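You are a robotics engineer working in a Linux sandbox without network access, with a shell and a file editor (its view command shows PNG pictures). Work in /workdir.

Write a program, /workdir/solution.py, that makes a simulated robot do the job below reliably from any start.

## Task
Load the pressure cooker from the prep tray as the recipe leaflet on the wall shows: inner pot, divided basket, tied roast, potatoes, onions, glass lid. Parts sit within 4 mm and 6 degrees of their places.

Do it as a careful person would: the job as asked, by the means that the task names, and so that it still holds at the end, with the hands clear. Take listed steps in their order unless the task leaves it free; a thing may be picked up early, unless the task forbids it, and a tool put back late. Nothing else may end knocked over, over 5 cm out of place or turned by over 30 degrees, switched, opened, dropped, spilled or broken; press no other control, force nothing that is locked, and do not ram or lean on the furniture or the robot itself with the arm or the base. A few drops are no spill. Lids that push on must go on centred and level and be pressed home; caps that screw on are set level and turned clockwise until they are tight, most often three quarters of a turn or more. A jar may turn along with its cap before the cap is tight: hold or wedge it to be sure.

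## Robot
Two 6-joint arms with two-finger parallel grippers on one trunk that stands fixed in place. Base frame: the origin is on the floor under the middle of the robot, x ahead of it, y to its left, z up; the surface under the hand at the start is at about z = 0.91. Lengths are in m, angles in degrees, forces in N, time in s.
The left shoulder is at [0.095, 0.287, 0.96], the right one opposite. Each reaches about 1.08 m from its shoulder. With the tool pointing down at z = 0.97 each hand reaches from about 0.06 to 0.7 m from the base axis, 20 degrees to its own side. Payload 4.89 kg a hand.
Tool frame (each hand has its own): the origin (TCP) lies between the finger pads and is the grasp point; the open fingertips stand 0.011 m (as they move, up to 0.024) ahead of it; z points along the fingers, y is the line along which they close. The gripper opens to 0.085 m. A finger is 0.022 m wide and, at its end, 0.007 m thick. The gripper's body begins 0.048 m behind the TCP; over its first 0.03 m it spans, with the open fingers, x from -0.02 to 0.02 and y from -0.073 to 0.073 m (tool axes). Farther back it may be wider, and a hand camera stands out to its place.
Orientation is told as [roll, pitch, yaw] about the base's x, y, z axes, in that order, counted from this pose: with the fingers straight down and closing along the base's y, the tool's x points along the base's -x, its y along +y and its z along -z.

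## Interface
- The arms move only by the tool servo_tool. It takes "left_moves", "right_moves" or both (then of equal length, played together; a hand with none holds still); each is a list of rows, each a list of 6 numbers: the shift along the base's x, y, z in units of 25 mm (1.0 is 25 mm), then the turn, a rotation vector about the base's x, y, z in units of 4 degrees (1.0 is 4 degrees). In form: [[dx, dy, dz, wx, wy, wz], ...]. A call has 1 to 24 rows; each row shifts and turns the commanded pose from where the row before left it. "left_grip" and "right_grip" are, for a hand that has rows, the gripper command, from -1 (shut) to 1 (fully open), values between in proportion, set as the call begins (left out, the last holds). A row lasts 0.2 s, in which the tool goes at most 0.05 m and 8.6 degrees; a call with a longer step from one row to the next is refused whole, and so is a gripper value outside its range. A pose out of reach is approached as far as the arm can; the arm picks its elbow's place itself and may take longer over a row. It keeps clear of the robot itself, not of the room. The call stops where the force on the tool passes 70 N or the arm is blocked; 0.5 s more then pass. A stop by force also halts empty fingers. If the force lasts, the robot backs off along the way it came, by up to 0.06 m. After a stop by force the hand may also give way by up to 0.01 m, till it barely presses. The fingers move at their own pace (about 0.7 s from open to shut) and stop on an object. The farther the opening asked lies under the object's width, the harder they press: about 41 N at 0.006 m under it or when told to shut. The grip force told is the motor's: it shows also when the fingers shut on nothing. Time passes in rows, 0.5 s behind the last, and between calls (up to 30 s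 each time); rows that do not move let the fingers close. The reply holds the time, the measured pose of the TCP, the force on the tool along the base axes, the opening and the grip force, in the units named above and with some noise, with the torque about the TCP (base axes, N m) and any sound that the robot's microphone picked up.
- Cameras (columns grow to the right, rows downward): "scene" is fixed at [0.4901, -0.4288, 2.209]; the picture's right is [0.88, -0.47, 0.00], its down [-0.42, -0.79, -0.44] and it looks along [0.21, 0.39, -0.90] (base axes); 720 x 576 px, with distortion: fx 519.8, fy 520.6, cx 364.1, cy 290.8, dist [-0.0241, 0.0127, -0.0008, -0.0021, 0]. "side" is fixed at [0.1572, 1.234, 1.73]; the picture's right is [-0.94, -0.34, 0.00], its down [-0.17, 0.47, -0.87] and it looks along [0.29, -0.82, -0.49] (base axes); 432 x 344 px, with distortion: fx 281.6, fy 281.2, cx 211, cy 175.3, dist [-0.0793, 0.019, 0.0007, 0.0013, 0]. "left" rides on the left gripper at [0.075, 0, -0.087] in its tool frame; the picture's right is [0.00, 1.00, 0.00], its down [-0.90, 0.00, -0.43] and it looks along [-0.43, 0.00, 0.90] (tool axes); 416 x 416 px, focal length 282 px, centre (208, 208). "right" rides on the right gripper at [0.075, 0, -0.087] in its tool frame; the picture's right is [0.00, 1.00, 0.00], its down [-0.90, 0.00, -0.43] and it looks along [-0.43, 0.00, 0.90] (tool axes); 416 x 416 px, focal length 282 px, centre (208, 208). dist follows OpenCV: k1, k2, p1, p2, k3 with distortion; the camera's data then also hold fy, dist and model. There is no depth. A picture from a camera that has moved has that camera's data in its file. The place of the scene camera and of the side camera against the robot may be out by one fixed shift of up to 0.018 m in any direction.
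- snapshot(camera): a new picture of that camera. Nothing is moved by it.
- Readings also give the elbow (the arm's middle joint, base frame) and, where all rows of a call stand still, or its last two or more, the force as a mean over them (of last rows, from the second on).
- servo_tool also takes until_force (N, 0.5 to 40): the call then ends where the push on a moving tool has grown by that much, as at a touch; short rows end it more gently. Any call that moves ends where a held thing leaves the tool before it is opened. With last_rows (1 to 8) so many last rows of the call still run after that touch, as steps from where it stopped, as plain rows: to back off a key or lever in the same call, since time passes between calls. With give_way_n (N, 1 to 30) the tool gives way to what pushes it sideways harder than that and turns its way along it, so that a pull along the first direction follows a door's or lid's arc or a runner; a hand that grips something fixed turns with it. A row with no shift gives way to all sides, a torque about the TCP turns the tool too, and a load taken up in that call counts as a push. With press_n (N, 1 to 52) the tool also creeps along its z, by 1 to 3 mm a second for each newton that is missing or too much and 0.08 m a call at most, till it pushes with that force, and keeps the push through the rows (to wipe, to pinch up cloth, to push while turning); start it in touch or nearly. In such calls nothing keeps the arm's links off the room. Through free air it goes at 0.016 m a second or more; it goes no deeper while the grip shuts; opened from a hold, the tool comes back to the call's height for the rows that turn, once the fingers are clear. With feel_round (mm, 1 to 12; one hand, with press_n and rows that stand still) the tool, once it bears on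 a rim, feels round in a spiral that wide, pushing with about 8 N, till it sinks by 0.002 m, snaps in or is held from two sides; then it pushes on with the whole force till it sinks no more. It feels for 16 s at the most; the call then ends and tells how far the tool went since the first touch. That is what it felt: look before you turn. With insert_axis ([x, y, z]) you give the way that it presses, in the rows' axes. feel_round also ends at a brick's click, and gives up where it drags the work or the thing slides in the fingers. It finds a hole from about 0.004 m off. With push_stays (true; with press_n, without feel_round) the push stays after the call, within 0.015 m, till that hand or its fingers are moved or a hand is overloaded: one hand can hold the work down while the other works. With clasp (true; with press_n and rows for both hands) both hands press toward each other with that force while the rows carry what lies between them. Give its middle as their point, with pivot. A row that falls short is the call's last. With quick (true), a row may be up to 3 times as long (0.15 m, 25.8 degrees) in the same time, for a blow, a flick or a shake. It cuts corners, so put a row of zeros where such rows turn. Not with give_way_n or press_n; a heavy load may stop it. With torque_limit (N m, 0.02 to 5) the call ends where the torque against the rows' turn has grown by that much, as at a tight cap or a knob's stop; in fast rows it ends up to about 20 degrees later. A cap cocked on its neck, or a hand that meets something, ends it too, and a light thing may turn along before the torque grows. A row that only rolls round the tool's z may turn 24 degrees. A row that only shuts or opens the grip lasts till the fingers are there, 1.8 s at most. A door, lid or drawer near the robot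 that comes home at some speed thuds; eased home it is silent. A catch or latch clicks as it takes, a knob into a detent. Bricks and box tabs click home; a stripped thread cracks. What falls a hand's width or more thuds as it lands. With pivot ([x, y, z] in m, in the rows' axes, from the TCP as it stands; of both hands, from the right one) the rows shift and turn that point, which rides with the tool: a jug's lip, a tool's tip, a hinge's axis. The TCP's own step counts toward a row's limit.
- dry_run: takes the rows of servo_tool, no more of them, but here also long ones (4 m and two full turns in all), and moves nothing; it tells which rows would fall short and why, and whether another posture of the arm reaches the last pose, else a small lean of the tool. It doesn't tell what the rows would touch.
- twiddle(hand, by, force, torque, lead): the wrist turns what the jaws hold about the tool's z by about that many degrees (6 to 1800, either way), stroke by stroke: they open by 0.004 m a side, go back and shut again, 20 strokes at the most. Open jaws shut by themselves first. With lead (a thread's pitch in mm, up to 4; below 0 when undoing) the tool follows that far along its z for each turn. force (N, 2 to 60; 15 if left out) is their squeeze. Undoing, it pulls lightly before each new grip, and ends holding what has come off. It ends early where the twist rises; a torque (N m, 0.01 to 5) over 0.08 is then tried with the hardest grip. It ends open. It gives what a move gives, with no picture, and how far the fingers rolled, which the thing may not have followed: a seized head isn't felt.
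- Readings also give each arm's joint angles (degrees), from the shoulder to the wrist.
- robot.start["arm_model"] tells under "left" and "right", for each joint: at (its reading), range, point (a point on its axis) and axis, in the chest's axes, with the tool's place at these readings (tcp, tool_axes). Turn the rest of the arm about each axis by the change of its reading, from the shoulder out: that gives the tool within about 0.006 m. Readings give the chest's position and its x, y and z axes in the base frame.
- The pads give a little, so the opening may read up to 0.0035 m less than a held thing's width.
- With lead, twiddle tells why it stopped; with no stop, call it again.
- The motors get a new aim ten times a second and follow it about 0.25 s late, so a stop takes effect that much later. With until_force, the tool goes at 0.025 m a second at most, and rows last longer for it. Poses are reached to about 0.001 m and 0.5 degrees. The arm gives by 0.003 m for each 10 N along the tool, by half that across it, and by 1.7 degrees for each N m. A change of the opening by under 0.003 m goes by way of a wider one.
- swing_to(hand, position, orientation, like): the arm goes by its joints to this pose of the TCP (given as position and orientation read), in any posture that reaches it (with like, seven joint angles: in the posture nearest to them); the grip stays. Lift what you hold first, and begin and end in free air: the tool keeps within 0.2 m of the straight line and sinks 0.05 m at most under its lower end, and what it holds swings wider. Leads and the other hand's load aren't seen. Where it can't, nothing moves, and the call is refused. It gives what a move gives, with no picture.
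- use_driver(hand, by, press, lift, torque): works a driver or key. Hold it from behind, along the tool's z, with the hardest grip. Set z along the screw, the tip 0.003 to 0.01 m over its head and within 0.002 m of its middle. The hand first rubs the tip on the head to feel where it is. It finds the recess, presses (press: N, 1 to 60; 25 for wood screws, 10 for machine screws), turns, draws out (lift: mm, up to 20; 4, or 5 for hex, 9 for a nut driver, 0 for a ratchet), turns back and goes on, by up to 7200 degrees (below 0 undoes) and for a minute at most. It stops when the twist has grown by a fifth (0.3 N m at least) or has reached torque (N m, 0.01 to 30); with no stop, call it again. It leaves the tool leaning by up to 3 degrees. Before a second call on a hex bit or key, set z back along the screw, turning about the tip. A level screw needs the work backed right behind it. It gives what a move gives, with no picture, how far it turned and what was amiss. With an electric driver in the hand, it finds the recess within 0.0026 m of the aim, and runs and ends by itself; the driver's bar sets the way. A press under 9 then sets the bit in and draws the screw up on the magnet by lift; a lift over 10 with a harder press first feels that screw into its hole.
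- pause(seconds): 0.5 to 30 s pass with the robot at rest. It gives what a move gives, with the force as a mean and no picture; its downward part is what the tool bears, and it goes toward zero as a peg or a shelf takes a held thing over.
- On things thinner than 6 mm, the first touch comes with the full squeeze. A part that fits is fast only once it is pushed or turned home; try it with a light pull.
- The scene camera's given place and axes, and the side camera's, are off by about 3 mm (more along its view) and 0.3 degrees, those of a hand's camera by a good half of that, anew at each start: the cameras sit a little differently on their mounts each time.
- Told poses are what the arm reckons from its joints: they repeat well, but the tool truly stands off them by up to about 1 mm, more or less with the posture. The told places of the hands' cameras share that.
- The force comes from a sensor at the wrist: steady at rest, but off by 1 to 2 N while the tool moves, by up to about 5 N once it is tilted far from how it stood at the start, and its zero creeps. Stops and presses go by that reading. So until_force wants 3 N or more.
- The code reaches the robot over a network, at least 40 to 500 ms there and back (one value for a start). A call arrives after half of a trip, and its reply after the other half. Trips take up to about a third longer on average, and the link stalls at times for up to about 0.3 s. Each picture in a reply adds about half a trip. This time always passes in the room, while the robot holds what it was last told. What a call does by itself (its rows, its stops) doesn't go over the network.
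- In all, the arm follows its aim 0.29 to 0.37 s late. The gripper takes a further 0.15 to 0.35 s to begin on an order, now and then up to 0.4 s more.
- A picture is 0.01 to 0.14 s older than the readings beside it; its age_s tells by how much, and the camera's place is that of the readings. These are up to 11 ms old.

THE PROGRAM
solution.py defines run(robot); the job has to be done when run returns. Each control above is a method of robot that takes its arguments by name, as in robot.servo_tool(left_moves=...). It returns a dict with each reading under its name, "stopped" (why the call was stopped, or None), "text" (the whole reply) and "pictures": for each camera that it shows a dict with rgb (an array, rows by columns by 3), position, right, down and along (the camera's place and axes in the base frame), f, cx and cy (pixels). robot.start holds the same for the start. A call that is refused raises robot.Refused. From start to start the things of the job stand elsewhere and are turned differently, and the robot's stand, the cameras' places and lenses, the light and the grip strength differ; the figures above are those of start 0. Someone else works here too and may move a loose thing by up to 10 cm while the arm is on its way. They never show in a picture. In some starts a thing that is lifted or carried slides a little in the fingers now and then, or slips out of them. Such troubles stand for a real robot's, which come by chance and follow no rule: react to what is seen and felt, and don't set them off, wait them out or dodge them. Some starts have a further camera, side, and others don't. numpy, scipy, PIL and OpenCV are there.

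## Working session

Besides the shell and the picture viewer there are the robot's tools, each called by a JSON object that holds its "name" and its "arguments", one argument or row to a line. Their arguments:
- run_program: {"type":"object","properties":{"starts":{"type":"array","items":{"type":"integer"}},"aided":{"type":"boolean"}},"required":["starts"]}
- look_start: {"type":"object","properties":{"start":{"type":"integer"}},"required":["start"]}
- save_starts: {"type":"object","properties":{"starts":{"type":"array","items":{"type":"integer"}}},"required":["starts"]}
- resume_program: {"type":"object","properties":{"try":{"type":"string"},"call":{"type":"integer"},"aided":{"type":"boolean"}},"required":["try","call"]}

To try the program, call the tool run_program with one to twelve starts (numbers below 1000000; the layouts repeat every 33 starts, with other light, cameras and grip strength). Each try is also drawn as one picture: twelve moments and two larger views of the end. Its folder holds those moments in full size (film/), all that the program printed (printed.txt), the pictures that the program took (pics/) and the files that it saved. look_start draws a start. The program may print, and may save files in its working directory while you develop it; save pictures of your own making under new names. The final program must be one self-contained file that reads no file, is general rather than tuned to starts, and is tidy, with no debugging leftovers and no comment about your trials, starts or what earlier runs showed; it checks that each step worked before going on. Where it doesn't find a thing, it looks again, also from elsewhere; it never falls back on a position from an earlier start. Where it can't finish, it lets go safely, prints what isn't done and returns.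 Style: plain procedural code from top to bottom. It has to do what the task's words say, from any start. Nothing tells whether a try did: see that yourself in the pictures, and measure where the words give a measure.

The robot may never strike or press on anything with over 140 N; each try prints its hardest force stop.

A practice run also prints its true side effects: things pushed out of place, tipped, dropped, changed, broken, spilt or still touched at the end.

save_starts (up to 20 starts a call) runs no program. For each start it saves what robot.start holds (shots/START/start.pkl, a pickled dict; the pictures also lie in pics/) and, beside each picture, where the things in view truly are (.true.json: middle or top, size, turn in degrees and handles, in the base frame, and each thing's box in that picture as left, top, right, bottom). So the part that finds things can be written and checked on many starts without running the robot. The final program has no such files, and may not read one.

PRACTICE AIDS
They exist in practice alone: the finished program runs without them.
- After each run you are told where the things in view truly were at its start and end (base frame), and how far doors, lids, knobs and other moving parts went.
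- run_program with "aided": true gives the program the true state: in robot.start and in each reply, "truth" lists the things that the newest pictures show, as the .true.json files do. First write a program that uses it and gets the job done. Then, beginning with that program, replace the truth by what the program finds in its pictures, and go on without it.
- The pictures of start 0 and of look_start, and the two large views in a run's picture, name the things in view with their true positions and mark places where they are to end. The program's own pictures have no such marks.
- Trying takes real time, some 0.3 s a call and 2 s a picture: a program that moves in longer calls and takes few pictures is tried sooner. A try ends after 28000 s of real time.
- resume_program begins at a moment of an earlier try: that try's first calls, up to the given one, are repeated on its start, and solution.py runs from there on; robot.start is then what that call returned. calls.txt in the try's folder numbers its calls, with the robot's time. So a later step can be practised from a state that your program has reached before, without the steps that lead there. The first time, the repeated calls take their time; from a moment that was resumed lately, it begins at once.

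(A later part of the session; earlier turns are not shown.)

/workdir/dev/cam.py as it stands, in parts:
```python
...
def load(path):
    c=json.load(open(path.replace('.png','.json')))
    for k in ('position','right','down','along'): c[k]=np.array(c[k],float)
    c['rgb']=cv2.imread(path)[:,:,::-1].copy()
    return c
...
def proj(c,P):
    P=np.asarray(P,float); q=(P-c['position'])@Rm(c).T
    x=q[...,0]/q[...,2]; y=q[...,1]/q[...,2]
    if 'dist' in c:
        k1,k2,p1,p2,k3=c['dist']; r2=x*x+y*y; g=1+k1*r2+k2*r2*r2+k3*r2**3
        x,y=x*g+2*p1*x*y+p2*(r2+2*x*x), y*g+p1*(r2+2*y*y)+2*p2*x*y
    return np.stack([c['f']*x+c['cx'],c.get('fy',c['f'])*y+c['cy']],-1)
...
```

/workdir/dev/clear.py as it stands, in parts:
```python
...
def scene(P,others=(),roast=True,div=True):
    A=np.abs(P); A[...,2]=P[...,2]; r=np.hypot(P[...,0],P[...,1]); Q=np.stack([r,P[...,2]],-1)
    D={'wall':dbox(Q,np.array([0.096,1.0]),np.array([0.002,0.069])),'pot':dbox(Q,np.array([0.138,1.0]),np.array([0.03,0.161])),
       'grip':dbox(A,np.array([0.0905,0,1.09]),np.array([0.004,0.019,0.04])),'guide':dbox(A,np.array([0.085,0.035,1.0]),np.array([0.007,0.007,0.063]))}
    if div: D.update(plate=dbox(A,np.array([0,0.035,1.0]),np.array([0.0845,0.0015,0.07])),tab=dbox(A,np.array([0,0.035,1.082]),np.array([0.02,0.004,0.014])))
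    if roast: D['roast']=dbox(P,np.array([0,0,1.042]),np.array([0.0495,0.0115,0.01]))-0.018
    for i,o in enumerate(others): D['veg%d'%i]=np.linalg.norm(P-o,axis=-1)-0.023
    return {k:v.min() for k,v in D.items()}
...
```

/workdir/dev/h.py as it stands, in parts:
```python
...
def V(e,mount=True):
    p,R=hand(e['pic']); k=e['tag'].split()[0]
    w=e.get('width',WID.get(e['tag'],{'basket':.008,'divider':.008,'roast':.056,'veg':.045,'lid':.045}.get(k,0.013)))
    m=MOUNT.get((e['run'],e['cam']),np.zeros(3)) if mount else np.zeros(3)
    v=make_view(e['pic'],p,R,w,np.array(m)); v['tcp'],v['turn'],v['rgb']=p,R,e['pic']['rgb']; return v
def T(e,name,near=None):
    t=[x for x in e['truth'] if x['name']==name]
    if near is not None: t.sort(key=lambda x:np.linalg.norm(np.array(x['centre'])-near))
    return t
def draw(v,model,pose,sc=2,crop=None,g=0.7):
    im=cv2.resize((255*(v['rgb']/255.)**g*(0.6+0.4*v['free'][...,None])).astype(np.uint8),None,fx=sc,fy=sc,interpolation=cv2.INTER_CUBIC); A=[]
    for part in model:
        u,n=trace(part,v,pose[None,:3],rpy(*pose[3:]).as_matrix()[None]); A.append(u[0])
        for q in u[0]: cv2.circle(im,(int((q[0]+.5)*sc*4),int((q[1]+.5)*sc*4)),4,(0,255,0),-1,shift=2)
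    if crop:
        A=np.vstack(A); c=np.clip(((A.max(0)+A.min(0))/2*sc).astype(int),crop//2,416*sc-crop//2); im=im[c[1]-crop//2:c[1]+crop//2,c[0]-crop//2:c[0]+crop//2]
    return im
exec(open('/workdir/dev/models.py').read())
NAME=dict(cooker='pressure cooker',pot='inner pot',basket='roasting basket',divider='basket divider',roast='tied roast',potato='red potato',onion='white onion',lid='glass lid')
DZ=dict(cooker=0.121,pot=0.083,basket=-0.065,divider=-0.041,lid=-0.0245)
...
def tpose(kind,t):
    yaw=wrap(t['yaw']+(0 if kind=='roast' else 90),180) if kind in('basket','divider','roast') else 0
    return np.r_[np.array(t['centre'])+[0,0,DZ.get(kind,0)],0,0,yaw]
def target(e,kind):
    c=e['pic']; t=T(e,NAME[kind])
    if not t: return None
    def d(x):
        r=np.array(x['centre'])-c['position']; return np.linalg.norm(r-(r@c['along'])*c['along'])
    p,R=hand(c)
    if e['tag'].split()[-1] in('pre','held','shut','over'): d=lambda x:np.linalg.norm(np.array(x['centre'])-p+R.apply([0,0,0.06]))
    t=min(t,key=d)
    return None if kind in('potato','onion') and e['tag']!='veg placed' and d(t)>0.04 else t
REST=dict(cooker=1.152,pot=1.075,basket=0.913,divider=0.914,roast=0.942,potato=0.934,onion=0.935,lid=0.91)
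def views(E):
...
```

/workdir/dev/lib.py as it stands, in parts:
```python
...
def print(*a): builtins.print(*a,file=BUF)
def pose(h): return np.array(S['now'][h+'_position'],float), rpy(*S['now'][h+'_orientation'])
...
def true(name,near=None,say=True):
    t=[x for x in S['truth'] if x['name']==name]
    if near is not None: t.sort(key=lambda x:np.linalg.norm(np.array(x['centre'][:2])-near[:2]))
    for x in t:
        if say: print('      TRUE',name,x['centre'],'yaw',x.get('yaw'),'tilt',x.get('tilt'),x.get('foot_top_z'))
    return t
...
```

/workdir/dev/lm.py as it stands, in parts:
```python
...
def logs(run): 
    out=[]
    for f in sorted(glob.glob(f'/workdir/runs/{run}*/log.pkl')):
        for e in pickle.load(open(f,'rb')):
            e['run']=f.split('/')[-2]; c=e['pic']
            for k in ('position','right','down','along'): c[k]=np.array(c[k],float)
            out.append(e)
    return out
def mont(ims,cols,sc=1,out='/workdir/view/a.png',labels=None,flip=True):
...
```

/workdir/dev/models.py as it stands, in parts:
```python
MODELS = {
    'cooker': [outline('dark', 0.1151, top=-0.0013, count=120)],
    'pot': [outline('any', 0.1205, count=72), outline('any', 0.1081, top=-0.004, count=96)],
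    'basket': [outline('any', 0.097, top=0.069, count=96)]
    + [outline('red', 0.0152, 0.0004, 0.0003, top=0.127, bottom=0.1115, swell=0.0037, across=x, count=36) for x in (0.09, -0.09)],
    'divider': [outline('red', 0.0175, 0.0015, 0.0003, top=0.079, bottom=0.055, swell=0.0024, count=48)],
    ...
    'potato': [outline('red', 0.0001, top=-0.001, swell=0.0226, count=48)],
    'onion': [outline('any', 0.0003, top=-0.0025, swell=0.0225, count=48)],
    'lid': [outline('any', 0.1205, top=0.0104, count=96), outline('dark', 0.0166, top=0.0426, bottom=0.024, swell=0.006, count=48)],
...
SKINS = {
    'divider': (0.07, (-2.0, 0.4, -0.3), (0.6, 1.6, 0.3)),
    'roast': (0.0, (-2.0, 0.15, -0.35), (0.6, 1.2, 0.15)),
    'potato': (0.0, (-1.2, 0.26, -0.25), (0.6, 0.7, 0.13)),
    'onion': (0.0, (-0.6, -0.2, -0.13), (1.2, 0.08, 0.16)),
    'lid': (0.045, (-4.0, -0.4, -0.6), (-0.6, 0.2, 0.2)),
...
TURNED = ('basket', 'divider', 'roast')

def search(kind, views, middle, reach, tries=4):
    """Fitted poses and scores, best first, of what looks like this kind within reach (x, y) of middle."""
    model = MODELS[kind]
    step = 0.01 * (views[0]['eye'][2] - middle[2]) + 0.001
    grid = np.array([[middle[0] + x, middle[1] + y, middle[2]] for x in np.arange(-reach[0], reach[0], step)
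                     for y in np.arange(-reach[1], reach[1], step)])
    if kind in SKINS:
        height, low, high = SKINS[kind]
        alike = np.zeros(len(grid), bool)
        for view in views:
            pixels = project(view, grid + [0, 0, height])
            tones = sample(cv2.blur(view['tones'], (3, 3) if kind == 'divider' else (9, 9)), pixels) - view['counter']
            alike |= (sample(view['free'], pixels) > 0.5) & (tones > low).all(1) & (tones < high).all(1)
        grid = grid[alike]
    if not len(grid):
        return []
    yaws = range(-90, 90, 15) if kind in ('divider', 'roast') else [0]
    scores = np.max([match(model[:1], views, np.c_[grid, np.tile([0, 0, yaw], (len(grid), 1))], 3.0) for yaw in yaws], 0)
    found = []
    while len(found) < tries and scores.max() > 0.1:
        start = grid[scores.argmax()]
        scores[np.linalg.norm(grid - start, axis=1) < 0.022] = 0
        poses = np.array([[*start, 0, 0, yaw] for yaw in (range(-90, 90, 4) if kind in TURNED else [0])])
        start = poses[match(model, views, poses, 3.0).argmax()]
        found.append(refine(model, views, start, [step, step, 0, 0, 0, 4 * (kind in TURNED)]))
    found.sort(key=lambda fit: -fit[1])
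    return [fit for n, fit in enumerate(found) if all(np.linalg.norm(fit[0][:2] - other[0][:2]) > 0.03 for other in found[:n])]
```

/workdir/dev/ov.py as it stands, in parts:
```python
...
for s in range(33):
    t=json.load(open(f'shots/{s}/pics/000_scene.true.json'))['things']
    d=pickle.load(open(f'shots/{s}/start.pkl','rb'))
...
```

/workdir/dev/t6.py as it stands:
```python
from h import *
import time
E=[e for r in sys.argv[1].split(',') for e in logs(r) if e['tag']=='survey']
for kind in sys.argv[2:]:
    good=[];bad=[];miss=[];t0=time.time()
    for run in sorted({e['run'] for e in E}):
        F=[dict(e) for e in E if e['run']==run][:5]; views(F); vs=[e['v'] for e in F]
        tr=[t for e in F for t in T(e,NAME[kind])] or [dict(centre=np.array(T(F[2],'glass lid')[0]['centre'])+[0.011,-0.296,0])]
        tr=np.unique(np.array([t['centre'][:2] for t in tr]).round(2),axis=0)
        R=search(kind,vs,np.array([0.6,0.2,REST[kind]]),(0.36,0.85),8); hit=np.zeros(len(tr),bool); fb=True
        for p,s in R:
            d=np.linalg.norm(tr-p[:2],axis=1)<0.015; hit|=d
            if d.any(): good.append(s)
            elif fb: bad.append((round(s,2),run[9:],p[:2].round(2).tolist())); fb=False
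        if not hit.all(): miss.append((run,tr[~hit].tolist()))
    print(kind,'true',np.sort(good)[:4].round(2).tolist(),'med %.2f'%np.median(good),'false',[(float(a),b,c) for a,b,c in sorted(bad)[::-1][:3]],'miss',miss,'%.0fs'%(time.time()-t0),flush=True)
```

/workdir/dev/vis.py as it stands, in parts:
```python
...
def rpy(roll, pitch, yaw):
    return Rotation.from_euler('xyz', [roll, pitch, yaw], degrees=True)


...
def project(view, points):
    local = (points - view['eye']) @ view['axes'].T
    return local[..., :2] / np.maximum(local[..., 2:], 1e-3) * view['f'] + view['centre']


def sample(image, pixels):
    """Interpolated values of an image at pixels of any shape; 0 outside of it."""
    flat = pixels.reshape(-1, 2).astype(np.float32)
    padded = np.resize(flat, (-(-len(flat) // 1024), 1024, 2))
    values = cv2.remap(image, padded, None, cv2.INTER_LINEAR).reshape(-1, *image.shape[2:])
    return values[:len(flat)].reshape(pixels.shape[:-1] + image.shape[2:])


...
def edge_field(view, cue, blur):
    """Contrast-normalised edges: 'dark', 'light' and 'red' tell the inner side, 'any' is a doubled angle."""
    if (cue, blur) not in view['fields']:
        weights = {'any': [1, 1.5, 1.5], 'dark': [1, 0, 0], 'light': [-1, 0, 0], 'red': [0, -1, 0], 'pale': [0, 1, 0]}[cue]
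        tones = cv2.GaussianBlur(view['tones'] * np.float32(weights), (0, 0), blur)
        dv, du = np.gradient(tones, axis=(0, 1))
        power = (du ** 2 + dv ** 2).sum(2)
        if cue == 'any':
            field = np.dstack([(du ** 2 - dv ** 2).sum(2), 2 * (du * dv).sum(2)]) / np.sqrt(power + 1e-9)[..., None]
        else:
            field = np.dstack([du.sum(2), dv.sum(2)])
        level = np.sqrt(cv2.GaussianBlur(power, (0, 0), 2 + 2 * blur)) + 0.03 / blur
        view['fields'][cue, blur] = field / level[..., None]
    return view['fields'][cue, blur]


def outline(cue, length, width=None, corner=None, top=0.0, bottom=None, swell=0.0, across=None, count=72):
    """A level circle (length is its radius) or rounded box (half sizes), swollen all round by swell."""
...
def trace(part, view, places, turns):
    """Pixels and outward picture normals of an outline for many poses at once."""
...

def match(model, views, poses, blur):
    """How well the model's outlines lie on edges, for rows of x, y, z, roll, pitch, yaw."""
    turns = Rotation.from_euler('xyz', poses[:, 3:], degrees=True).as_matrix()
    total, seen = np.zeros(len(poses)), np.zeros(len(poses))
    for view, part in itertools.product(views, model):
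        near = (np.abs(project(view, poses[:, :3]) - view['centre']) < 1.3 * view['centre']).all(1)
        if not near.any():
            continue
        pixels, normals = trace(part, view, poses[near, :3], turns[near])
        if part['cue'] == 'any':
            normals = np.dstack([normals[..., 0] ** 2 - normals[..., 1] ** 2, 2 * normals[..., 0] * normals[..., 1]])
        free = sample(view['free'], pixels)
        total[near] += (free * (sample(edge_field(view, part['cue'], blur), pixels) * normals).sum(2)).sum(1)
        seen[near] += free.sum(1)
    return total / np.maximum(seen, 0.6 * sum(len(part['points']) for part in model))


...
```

```bash
cd /workdir/dev; python3 - <<'E'
s=open('vis.py').read()
a=s.index('def match('); b=s.index('STRIP =')
s=s[:a]+'''def match(model, views, places, turns, blur):
    """How well the model's outlines lie on edges, for many places and rotation matrices at once."""
    turns = np.broadcast_to(turns, (len(places), 3, 3))
    total, seen = np.zeros(len(places)), np.zeros(len(places))
    for view, part in itertools.product(views, model):
        near = (np.abs(project(view, places) - view['centre']) < 2 * view['centre']).all(1)
        if not near.any():
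            continue
        pixels, normals = trace(part, view, places[near], turns[near])
        if part['cue'] in ('any', 'tint'):
            normals = np.dstack([normals[..., 0] ** 2 - normals[..., 1] ** 2, 2 * normals[..., 0] * normals[..., 1]])
        free = sample(view['free'], pixels)
        total[near] += (free * (sample(edge_field(view, part['cue'], blur), pixels) * normals).sum(2)).sum(1)
        seen[near] += free.sum(1)
    return total / np.maximum(seen, 0.6 * sum(len(part['points']) for part in model))


def refine(model, views, place, turn, twists, pivot=None, span=1):
    """Climb to the best match nearby along twists (rows of a shift and a turn about the pivot); first look span steps wide."""
    pivot = place if pivot is None else pivot
    for blur, scale in ((2.0, 1), (1.3, 0.5), (0.8, 0.2), (0.8, 0.07)):
        for _ in range(8):
            counts = sorted(range(-span, span + 1), key=abs)
            moves = scale * np.array(list(itertools.product(counts, repeat=len(twists)))) @ twists
            turns = Rotation.from_rotvec(moves[:, 3:], degrees=True)
            places = pivot + turns.apply(place - pivot) + moves[:, :3]
            scores = match(model, views, places, (turns * turn).as_matrix(), blur)
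            best, span = scores.argmax(), 1
            place, turn, pivot = places[best], turns[int(best)] * turn, pivot + moves[best, :3]
            if best == 0:
                break
    return place, turn, scores[best]


'''+s[b:]
s=s.replace("{'any': [1, 1.5, 1.5],","{'any': [1, 1.5, 1.5], 'tint': [1, 6, 5],").replace("        if cue == 'any':\n","        if cue in ('any', 'tint'):\n")
open('vis.py','w').write(s)
s=open('models.py').read()
s=s.replace("'onion': [outline('any'","'onion': [outline('tint'")
a=s.index('def search(')
s=s[:a]+'''FLAT = np.array([[0.002, 0, 0, 0, 0, 0], [0, 0.002, 0, 0, 0, 0], [0, 0, 0, 0, 0, 2.0]])


def search(kind, views, middle, reach, tries=4):
    """Places, turns and scores, best first, of what looks like this kind within reach (x, y) of middle."""
    model = MODELS[kind]
    blur = 2.0 if kind in ('divider', 'potato', 'onion') else 3.0
    step = 0.003 * blur * (views[0]['eye'][2] - middle[2]) + 0.0005
    grid = middle + [[x, y, 0] for x in np.arange(-reach[0], reach[0], step) for y in np.arange(-reach[1], reach[1], step)]
    if kind in SKINS:
        height, low, high = SKINS[kind]
        alike = np.zeros(len(grid), bool)
        for view in views:
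            pixels = project(view, grid + [0, 0, height])
            tones = sample(cv2.blur(view['tones'], (3, 3) if kind == 'divider' else (9, 9)), pixels) - view['counter']
            alike |= (sample(view['free'], pixels) > 0.5) & (tones > low).all(1) & (tones < high).all(1)
        grid = grid[alike]
    if not len(grid):
        return []
    yaws = range(-90, 90, 15) if kind in ('divider', 'roast') else [0]
    rough = model[:1] if kind in TURNED else model
    scores = np.max([match(rough, views, grid, rpy(0, 0, yaw).as_matrix(), blur) for yaw in yaws], 0)
    turns = Rotation.from_euler('z', np.arange(-90, 90, 3 if kind in TURNED else 180)[:, None], degrees=True)
    found = []
    while len(found) < tries and scores.max() > 0.1:
        place = grid[scores.argmax()]
        scores[np.linalg.norm(grid - place, axis=1) < 0.02] = 0
        turn = turns[int(match(model, views, np.tile(place, (len(turns), 1)), turns.as_matrix(), blur).argmax())]
        found.append(refine(model, views, place, turn, FLAT[:2 + (kind in TURNED)], span=2))
    found.sort(key=lambda fit: -fit[2])
    return [fit for n, fit in enumerate(found) if all(np.linalg.norm(fit[0] - other[0]) > 0.03 for other in found[:n])]
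'''
open('models.py','w').write(s)
s=open('h.py').read()
s=s.replace("def draw(v,model,pose,sc=2","def draw(v,model,place,turn,sc=2").replace("pose[None,:3],rpy(*pose[3:]).as_matrix()[None]","place[None],turn.as_matrix()[None]")
open('h.py','w').write(s)
s=open('t6.py').read()
s=s.replace("for p,s in R:","for p,_,s in R:").replace("R=search(kind,vs,np.array([0.6,0.2,REST[kind]]),(0.36,0.85),8)","box=dict(cooker=(0.8,0.25,0.2,0.35),pot=(0.48,0.6,0.2,0.38),lid=(0.78,0.55,0.2,0.35),basket=(0.47,0.3,0.2,0.35)).get(kind,(0.47,-0.1,0.2,0.55)); R=search(kind,vs,np.array([*box[:2],REST[kind]]),box[2:],8)")
open('t6.py','w').write(s)
E
cat > t9.py <<'E'
from h import *
ims=[];lab=[]
def tw(R,*rows): return np.array([np.r_[R.apply(r[:3]),R.apply(r[3:])] for r in rows])
TX,TZ,RY,RX,TY=[.002,0,0,0,0,0],[0,0,.002,0,0,0],[0,0,0,0,1.5,0],[0,0,0,1.5,0,0],[0,.002,0,0,0,0]
for run,kind,pre,dofs in (('013','pot','pot',(TX,TZ,RY,RX)),('011','basket','basket',(TX,TZ,RY,RX)),('011','basket','basket',(TX,TZ,RY)),('011','divider','divider',(TX,TZ)),('011','roast','roast',(TX,TZ,RY)),('011','potato','veg',(TX,TZ)),('011','onion','veg',(TX,TZ)),('011','lid','lid',(TX,TZ,RY))):
    res=[];rec=[]
    for e in logs(run):
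        k=e['tag'].split()
        if k[0]!=pre or k[-1] not in('shut','held','over') or e['run']=='011_start8': continue
        t=target(e,kind)
        if t is None: continue
        v=V(e); p,R=v['tcp'],v['turn']; p0=tpose(kind,t)
        if k[-1]=='shut': nom=R.inv().apply(p0[:3]-p),R.inv()*rpy(0,0,p0[5]); continue
        if pre=='veg' and np.linalg.norm(p0[:3]-p)>0.03: continue
        q,Q,s=refine(MODELS[kind],[v],p+R.apply(nom[0]),R*nom[1],tw(R,*dofs),p,span=3 if len(dofs)<4 else 2)
        c=q-Q.apply([0,0,DZ.get(kind,0)]); tilt=np.degrees(np.arccos(Q.apply([0,0,1])[2]))
        res.append(np.r_[R.inv().apply(c-t['centre'])*1000,0 if pre=='veg' else tilt-t['tilt'],s]); rec.append((v,q,Q,e))
    r=np.array(res); print(f'{kind:8s} n={len(r)} mean',r[:,:4].mean(0),'sd',r[:,:4].std(0),'max',abs(r[:,:4]).max(0),'score %.2f..%.2f'%(r[:,4].min(),r[:,4].max()))
    v,q,Q,e=rec[np.linalg.norm(r[:,:3],axis=1).argmax()]; ims.append(cv2.resize(draw(v,MODELS[kind],q,Q,1),(312,312),interpolation=cv2.INTER_AREA)); lab.append(e['run'][9:]+e['tag'])
mont(ims,4,labels=lab)
E
python3 - <<'E'
import pickle
m=pickle.load(open('mounts.pkl','rb'))
for s in (8,3,24,21,13): m['013_start%d'%s,'left']=m['011_start%d'%s,'left']
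pickle.dump(m,open('mounts.pkl','wb'))
E
(timeout 500 python3 t6.py 010,011 cooker pot divider potato basket roast onion lid > /tmp/o1 2>&1 &) ; python3 t9.py
```

```text
pot      n=18 mean [ 6.2 -0.7 -2.9  2.7] sd [4.3 3.4 5.2 1.5] max [16.8  7.1 13.1  6. ] score 0.17..0.24
basket   n=27 mean [-0.8 -0.6 -2.   0.3] sd [1.6 1.8 1.5 1. ] max [3.3 3.5 4.3 2.3] score 0.37..0.51
basket   n=27 mean [-0.3 -0.2 -2.4  0.6] sd [1.6 0.8 2.1 1.4] max [3.  1.6 6.1 3.5] score 0.32..0.48
divider  n=36 mean [-3.9 -0.1 -4.4  0.1] sd [4.  0.6 7.1 0.3] max [11.7  1.3 17.7  0.7] score 0.30..0.71
roast    n=18 mean [ 0.7 -0.2 -0.9  0.4] sd [2.  0.4 1.5 0.3] max [8.  0.9 5.3 1.4] score 0.32..0.48Traceback (most recent call last):
  File "/workdir/dev/t9.py", line 18, in <module>
    r=np.array(res); print(f'{kind:8s} n={len(r)} mean',r[:,:4].mean(0),'sd',r[:,:4].std(0),'max',abs(r[:,:4]).max(0),'score %.2f..%.2f'%(r[:,4].min(),r[:,4].max()))
                                                        ~^^^^^^
IndexError: too many indices for array: array is 1-dimensional, but 2 were indexed
```

View /workdir/view/a.png

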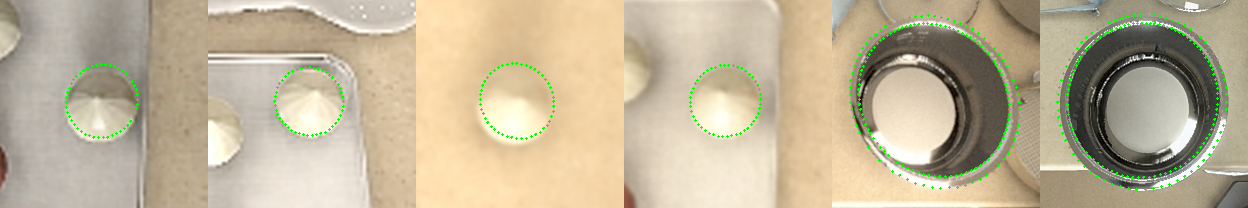

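```bash
cd /workdir/dev; python3 - <<'E'
s=open('h.py').read()
s=s.replace("""d=lambda x:np.linalg.norm(np.array(x['centre'])-p+R.apply([0,0,0.06]))""","""d=lambda x:np.linalg.norm(np.array(x['centre'])-p+R.apply([0,0,0.06 if 'pre' in e['tag'] else 0.016]))""")
open('h.py','w').write(s)
s=open('t9.py').read()
s=s.replace("('011','basket','basket',(TX,TZ,RY,RX)),","").replace("lab.append(e['run'][9:]+e['tag'])","lab.append(e['run'][9:]+e['tag'])\n    if kind=='pot': ims.append(cv2.resize(draw(v,MODELS[kind],v['tcp']+v['turn'].apply(nom[0]),v['turn']*nom[1],1),(312,312),interpolation=cv2.INTER_AREA)); lab.append('nominal')")
open('t9.py','w').write(s)
E
python3 t9.py | tail -n 3; cat /tmp/o1
```

```text
potato   n=40 mean [-1.3  0.1  2.3  0. ] sd [1.9 0.8 2.  0. ] max [4.8 1.9 6.  0. ] score 0.55..0.99
onion    n=40 mean [-1.4  0.1  2.4  0. ] sd [0.7 0.7 1.3 0. ] max [2.8 1.7 5.  0. ] score 0.63..1.31
lid      n=27 mean [1.9 0.1 0.4 0.4] sd [1.2 0.5 1.4 1.5] max [4.4 1.  4.  3. ] score 0.59..0.84
```

View /workdir/view/a.png

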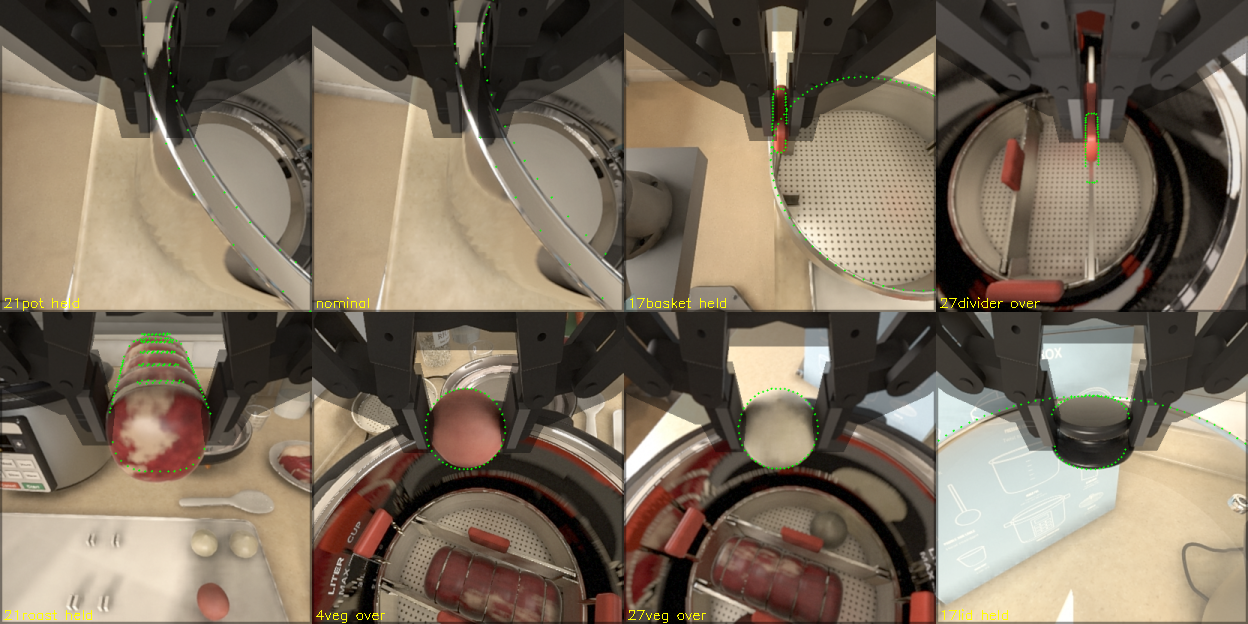

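```bash
cd /workdir/dev; cat /tmp/o1; head -c 900 leaf.py; cat > t10.py <<'E'
from h import *
import json
from cam import load,proj
ims=[]
for s in range(33):
    f=glob.glob(f'/workdir/shots/{s}/**/*scene.png',recursive=True)[0]; c=load(f)
    t=json.load(open(f.replace('.png','.true.json'))); t=t if isinstance(t,list) else t['things']; l=[x for x in t if x['name']=='glass lid'][0]['centre']
    U,W=np.meshgrid(np.linspace(-.13,.13,156),np.linspace(-.05,.05,60))
    X=np.array([1.038+l[0]-0.704,-0.143+l[1]-0.556,1.475])+U[...,None]*[0,-1,0]-W[...,None]*[0.225,0,0.974]
    u=proj(c,X).astype(np.float32); im=cv2.remap(c['rgb'],u[...,0],u[...,1],cv2.INTER_CUBIC).astype(float); im=np.clip(im/(1+np.percentile(im,90,axis=(0,1)))*240,0,255)
    g=im.mean(2,keepdims=True); ims.append(np.clip(g+2.5*(im-g),0,255).astype(np.uint8))
mont(ims,6,1.3,flip=False)
E
python3 t10.py; cat > t11.py <<'E'
from h import *
from scipy.optimize import minimize
D=[]
for e in logs('011'):
    if e['tag'] in('cooker',): D.append((V(e),tpose('cooker',T(e,'pressure cooker')[0])[:3]))
def make(l,w,c,t,b,x): return [outline('dark',l,w,np.clip(c,1e-4,w),top=t,bottom=b,across=k*x,count=48) for k in(1,-1)]
for x in ([42,18,10,-15,-35,162],[35,15,10,-25,-40,170]):
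  x=np.array(x,float)
  for blur in (3,1.3):
    f=lambda x:-np.mean([match(make(*x/1000),[v],p[None],rpy(0,0,88).as_matrix(),blur)[0] for v,p in D])
    r=minimize(f,x,method='Nelder-Mead',options=dict(initial_simplex=np.vstack([x,x+np.eye(6)*blur*2]),xatol=0.1,fatol=1e-3,maxfev=300)); x=r.x
  Y=np.arange(60,120,.25); S=[match(make(*x/1000),[v],np.tile(p,(len(Y),1)),Rotation.from_euler('z',Y[:,None],degrees=True).as_matrix(),1.3) for v,p in D]
  print(x,-r.fun,[float(Y[s.argmax()]) for s in S],np.round([s.max() for s in S],2).tolist())
E
python3 t11.py
```

```text
cooker true [1.28, 1.41, 1.41, 1.42] med 1.50 false [(0.56, '6', [0.82, 0.32]), (0.53, '6', [0.82, 0.29]), (0.48, '5', [0.73, 0.38])] miss [] 40s
pot true [0.87, 0.91, 0.93, 0.94] med 0.97 false [(0.28, '1', [0.41, 0.67]), (0.27, '5', [0.43, 0.94]), (0.27, '1', [0.4, 0.94])] miss [] 30s
divider true [1.11, 1.14, 1.16, 1.17] med 1.27 false [(1.17, '7', [0.63, -0.68]), (1.17, '2', [0.6, -0.68]), (1.06, '10', [0.59, -0.58])] miss [] 14s
import sys,glob; sys.path.insert(0,'dev')
from cam import *
fs=sorted(f for f in glob.glob('runs/005_start0/pics/*.png') if '000_' not in f)
cs=[load(f) for f in fs]
def rect(c,P,half=0.045,n=900):
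    u=np.linspace(-half,half,n); U,V=np.meshgrid(u,u)
    up=np.array([0.225,0,0.974]); rt=np.array([0,-1,0.])
    X=np.array(P)+U[...,None]*rt-V[...,None]*up
    uv=proj(c,X).astype(np.float32)
    return cv2.remap(c['rgb'][:,:,::-1],uv[...,0],uv[...,1],cv2.INTER_CUBIC)
def stack(idx,P):
    ims=[rect(cs[i],P).astype(np.float32) for i in idx]; out=ims[0].copy()
    g=lambda a:cv2.GaussianBlur(a.mean(2),(0,0),3)
    for im in ims[1:]:
        W=np.eye(2,3,dtype=np.float32)
        try: _,W=cv2.findTransformECC(g(ims[0]),g(im),W,cv2.MOTION_AFFINE)
        except Exception as e: print(e)
        out+=cv2.warpAffine(im,W,(900,900),flags=cv2.INTER_CUBIC|cv2.WARP_INVERSE_MAP,borderMode=cv2.BORDER_R[ 47.3  15.   15.1 -12.7 -12.7 150. ] 0.9554619974780444 [87.75, 88.25, 88.0, 88.0, 89.75, 88.0, 88.5, 88.25, 88.0, 88.25, 88.25, 89.0] [1.02, 0.78, 0.97, 0.89, 0.97, 0.95, 1.04, 1.01, 0.84, 1.08, 1.04, 0.96]
[ 47.2  15.   27.7 -12.5 -12.7 150. ] 0.9553070833531653 [87.75, 88.25, 88.0, 88.0, 89.75, 88.0, 88.5, 88.25, 87.75, 88.25, 88.25, 89.0] [1.03, 0.79, 0.97, 0.89, 0.97, 0.94, 1.04, 1.01, 0.84, 1.09, 1.04, 0.95]
```

View /workdir/view/a.png

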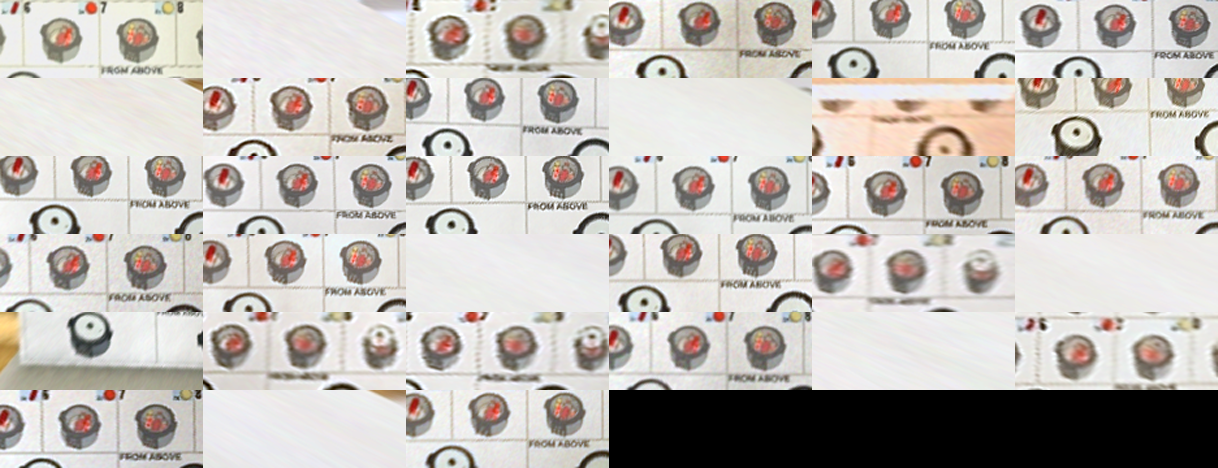

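```bash
cd /workdir/dev; tail -n 5 /tmp/o1; cat > t12.py <<'E'
from h import *
ims=[]
E=[e for e in logs('011') if e['tag']=='basket placed']
for e in (E[0],E[7]):
    v=V(e); p0=tpose('basket',T(e,'roasting basket')[0]); q,Q,s=refine(MODELS['basket'],[v],p0[:3],rpy(*p0[3:]),FLAT)
    for x in (0.085,-0.085):
        U,W=np.meshgrid(np.arange(0.055,-0.055,-1/5600),np.arange(0.02,-0.025,-1/5600))
        X=q+Q.apply(np.c_[x+W.ravel(),U.ravel(),np.full(U.size,0.063)]); im=cv2.remap(v['rgb'],project(v,X).reshape(*U.shape,2).astype(np.float32),None,cv2.INTER_CUBIC)
        im=(255*(im/255.)**0.7).astype(np.uint8)
        for y in (-0.04,-0.035,-0.03,0.03,0.035,0.04): im[:8,int((0.055-y)*5600)]=(0,255,0)
        for w in (-0.01,0,0.01): im[int((0.02-w)*5600),:8]=(0,255,0)
        ims.append(im)
mont([ims[i] for i in (0,2,1,3)],2,flip=False)
E
python3 t12.py
```

```text
cooker true [1.28, 1.41, 1.41, 1.42] med 1.50 false [(0.56, '6', [0.82, 0.32]), (0.53, '6', [0.82, 0.29]), (0.48, '5', [0.73, 0.38])] miss [] 40s
pot true [0.87, 0.91, 0.93, 0.94] med 0.97 false [(0.28, '1', [0.41, 0.67]), (0.27, '5', [0.43, 0.94]), (0.27, '1', [0.4, 0.94])] miss [] 30s
divider true [1.11, 1.14, 1.16, 1.17] med 1.27 false [(1.17, '7', [0.63, -0.68]), (1.17, '2', [0.6, -0.68]), (1.06, '10', [0.59, -0.58])] miss [] 14s
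potato true [0.88, 0.94, 0.96, 0.97] med 1.14 false [(0.68, '27', [0.62, -0.49]), (0.59, '1', [0.57, -0.59]), (0.59, '1', [0.57, -0.59])] miss [] 5s
basket true [0.78, 0.79, 0.79, 0.8] med 0.89 false [(0.36, '10', [0.42, 0.62]), (0.35, '2', [0.47, 0.53]), (0.32, '21', [0.5, -0.01])] miss [] 35s
```

View /workdir/view/a.png

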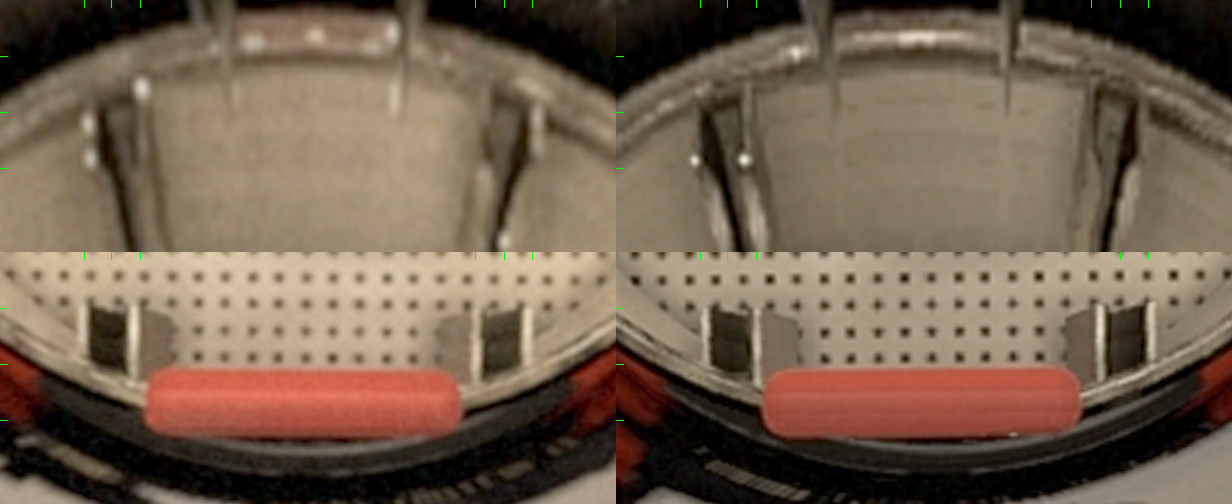

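```bash
cd /workdir; tail -n 3 /tmp/o1 | cut -c1-220; for s in 3 6 13 4 17; do awk '/roast at/{f=1} /OFF roast held/{f=0} f' runs/011_start$s/notes.txt | grep ' shut t' | sed 's/.* w //' | tr '\n' ' '; echo; done; awk '/RES roast/{f=1} f' runs/011_start4/notes.txt | grep -e ' in t' -e STOP | cut -c1-150 | tr -s ' ' | head -9; grep -h -B2 MOVED runs/011*/notes.txt | grep -v -e '^--' | cut -c1-70 | head -24
```

```text
roast true [0.61, 0.61, 0.63, 0.64] med 0.69 false [(0.44, '1', [0.66, -0.3]), (0.44, '1', [0.66, -0.3]), (0.42, '10', [0.66, -0.4])] miss [] 44s
onion true [0.85, 0.86, 0.87, 0.9] med 1.11 false [(0.51, '6', [0.67, -0.1]), (0.51, '24', [0.65, -0.59]), (0.5, '8', [0.66, -0.38])] miss [] 28s
lid true [0.57, 0.66, 0.68, 0.7] med 0.90 false [(0.3, '6', [0.82, 0.3]), (0.3, '6', [0.82, 0.3]), (0.28, '1', [0.92, 0.4])] miss [] 25s
0.056 15.8 [] 0.056 15.7 [] 0.056 17.5 [] 
0.0564 14.1 [] 0.056 16.9 [] 0.056 17.0 [] 
0.056 14.3 [] 0.0555 17.5 [] 
0.0555 19.6 [] 
0.0556 18.5 [] 
 STOP stopped in row 20 (left hand): the force on the tool changed by as much as was asked; the 
#165 in t 314.0 p [0.7879, 0.2976, 1.0743] o [4.2, -6.9, -72.1] err [ 0.7 -0.1 3.7] F [0.0, 0.2, 0.8] T [-0.08, 0.04, -0.03] w 0.0452 41.6 []
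 STOP stopped in row 20 (left hand): the force on the tool changed by as much as was asked; the 
#189 in t 358.9 p [0.7412, 0.2997, 1.0739] o [-4.2, -7.1, -111.7] err [0.5 0.4 4.1] F [0.1, 0.0, -0.4] T [-0.01, 0.04, -0.01] w 0.044 42.5 []
 STOP stopped in row 20 (left hand): the force on the tool changed by as much as was asked; the 
#212 in t 402.6 p [0.7908, 0.4207, 1.0745] o [-4.0, -6.9, 67.9] err [-0.2 0.5 3.8] F [-0.8, -0.3, 1.1] T [0.04, -0.08, 0.02] w 0.0455 42.7 []
 STOP stopped in row 20 (left hand): the force on the tool changed by as much as was asked; the 
#236 in t 449.7 p [0.7447, 0.4215, 1.0734] o [3.8, -7.4, 107.9] err [ 0.3 -0.3 2.2] F [0.2, 0.0, 0.6] T [0.06, -0.03, -0.05] w 0.0452 42.1 []
 STOP stopped in row 13 (left hand): the force on the tool changed by as much as was asked; the 
      TRUE red potato [0.351, -0.086, 0.935] yaw -91.0 tilt 0 [0.914, 
      TRUE red potato [0.312, -0.171, 0.935] yaw -108.0 tilt 0 [0.914,
MOVED
      TRUE white onion [0.515, -0.162, 0.936] yaw -20.0 tilt 0 [0.914,
      TRUE white onion [0.834, 0.179, 1.036] yaw 46.0 tilt 0 [1.014, 1
MOVED
      TRUE inner pot [0.48, 0.415, 0.992] yaw -82.0 tilt 0 [0.91, 1.07
      TRUE inner pot [0.472, 0.361, 0.992] yaw -82.0 tilt 0 [0.91, 1.0
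MOVED
      TRUE roasting basket [0.514, 0.095, 0.979] yaw -89.0 tilt 0 [0.9
      TRUE roasting basket [0.485, 0.071, 0.999] yaw -109.0 tilt 20 [0
MOVED
      TRUE roasting basket [0.485, 0.071, 0.999] yaw -109.0 tilt 20 [0
      TRUE roasting basket [0.385, 0.132, 0.989] yaw 57.0 tilt 13 [0.9
MOVED
      TRUE roasting basket [0.385, 0.132, 0.989] yaw 57.0 tilt 13 [0.9
      TRUE roasting basket [0.353, 0.134, 0.965] yaw 64.0 tilt 19 [0.8
MOVED
```

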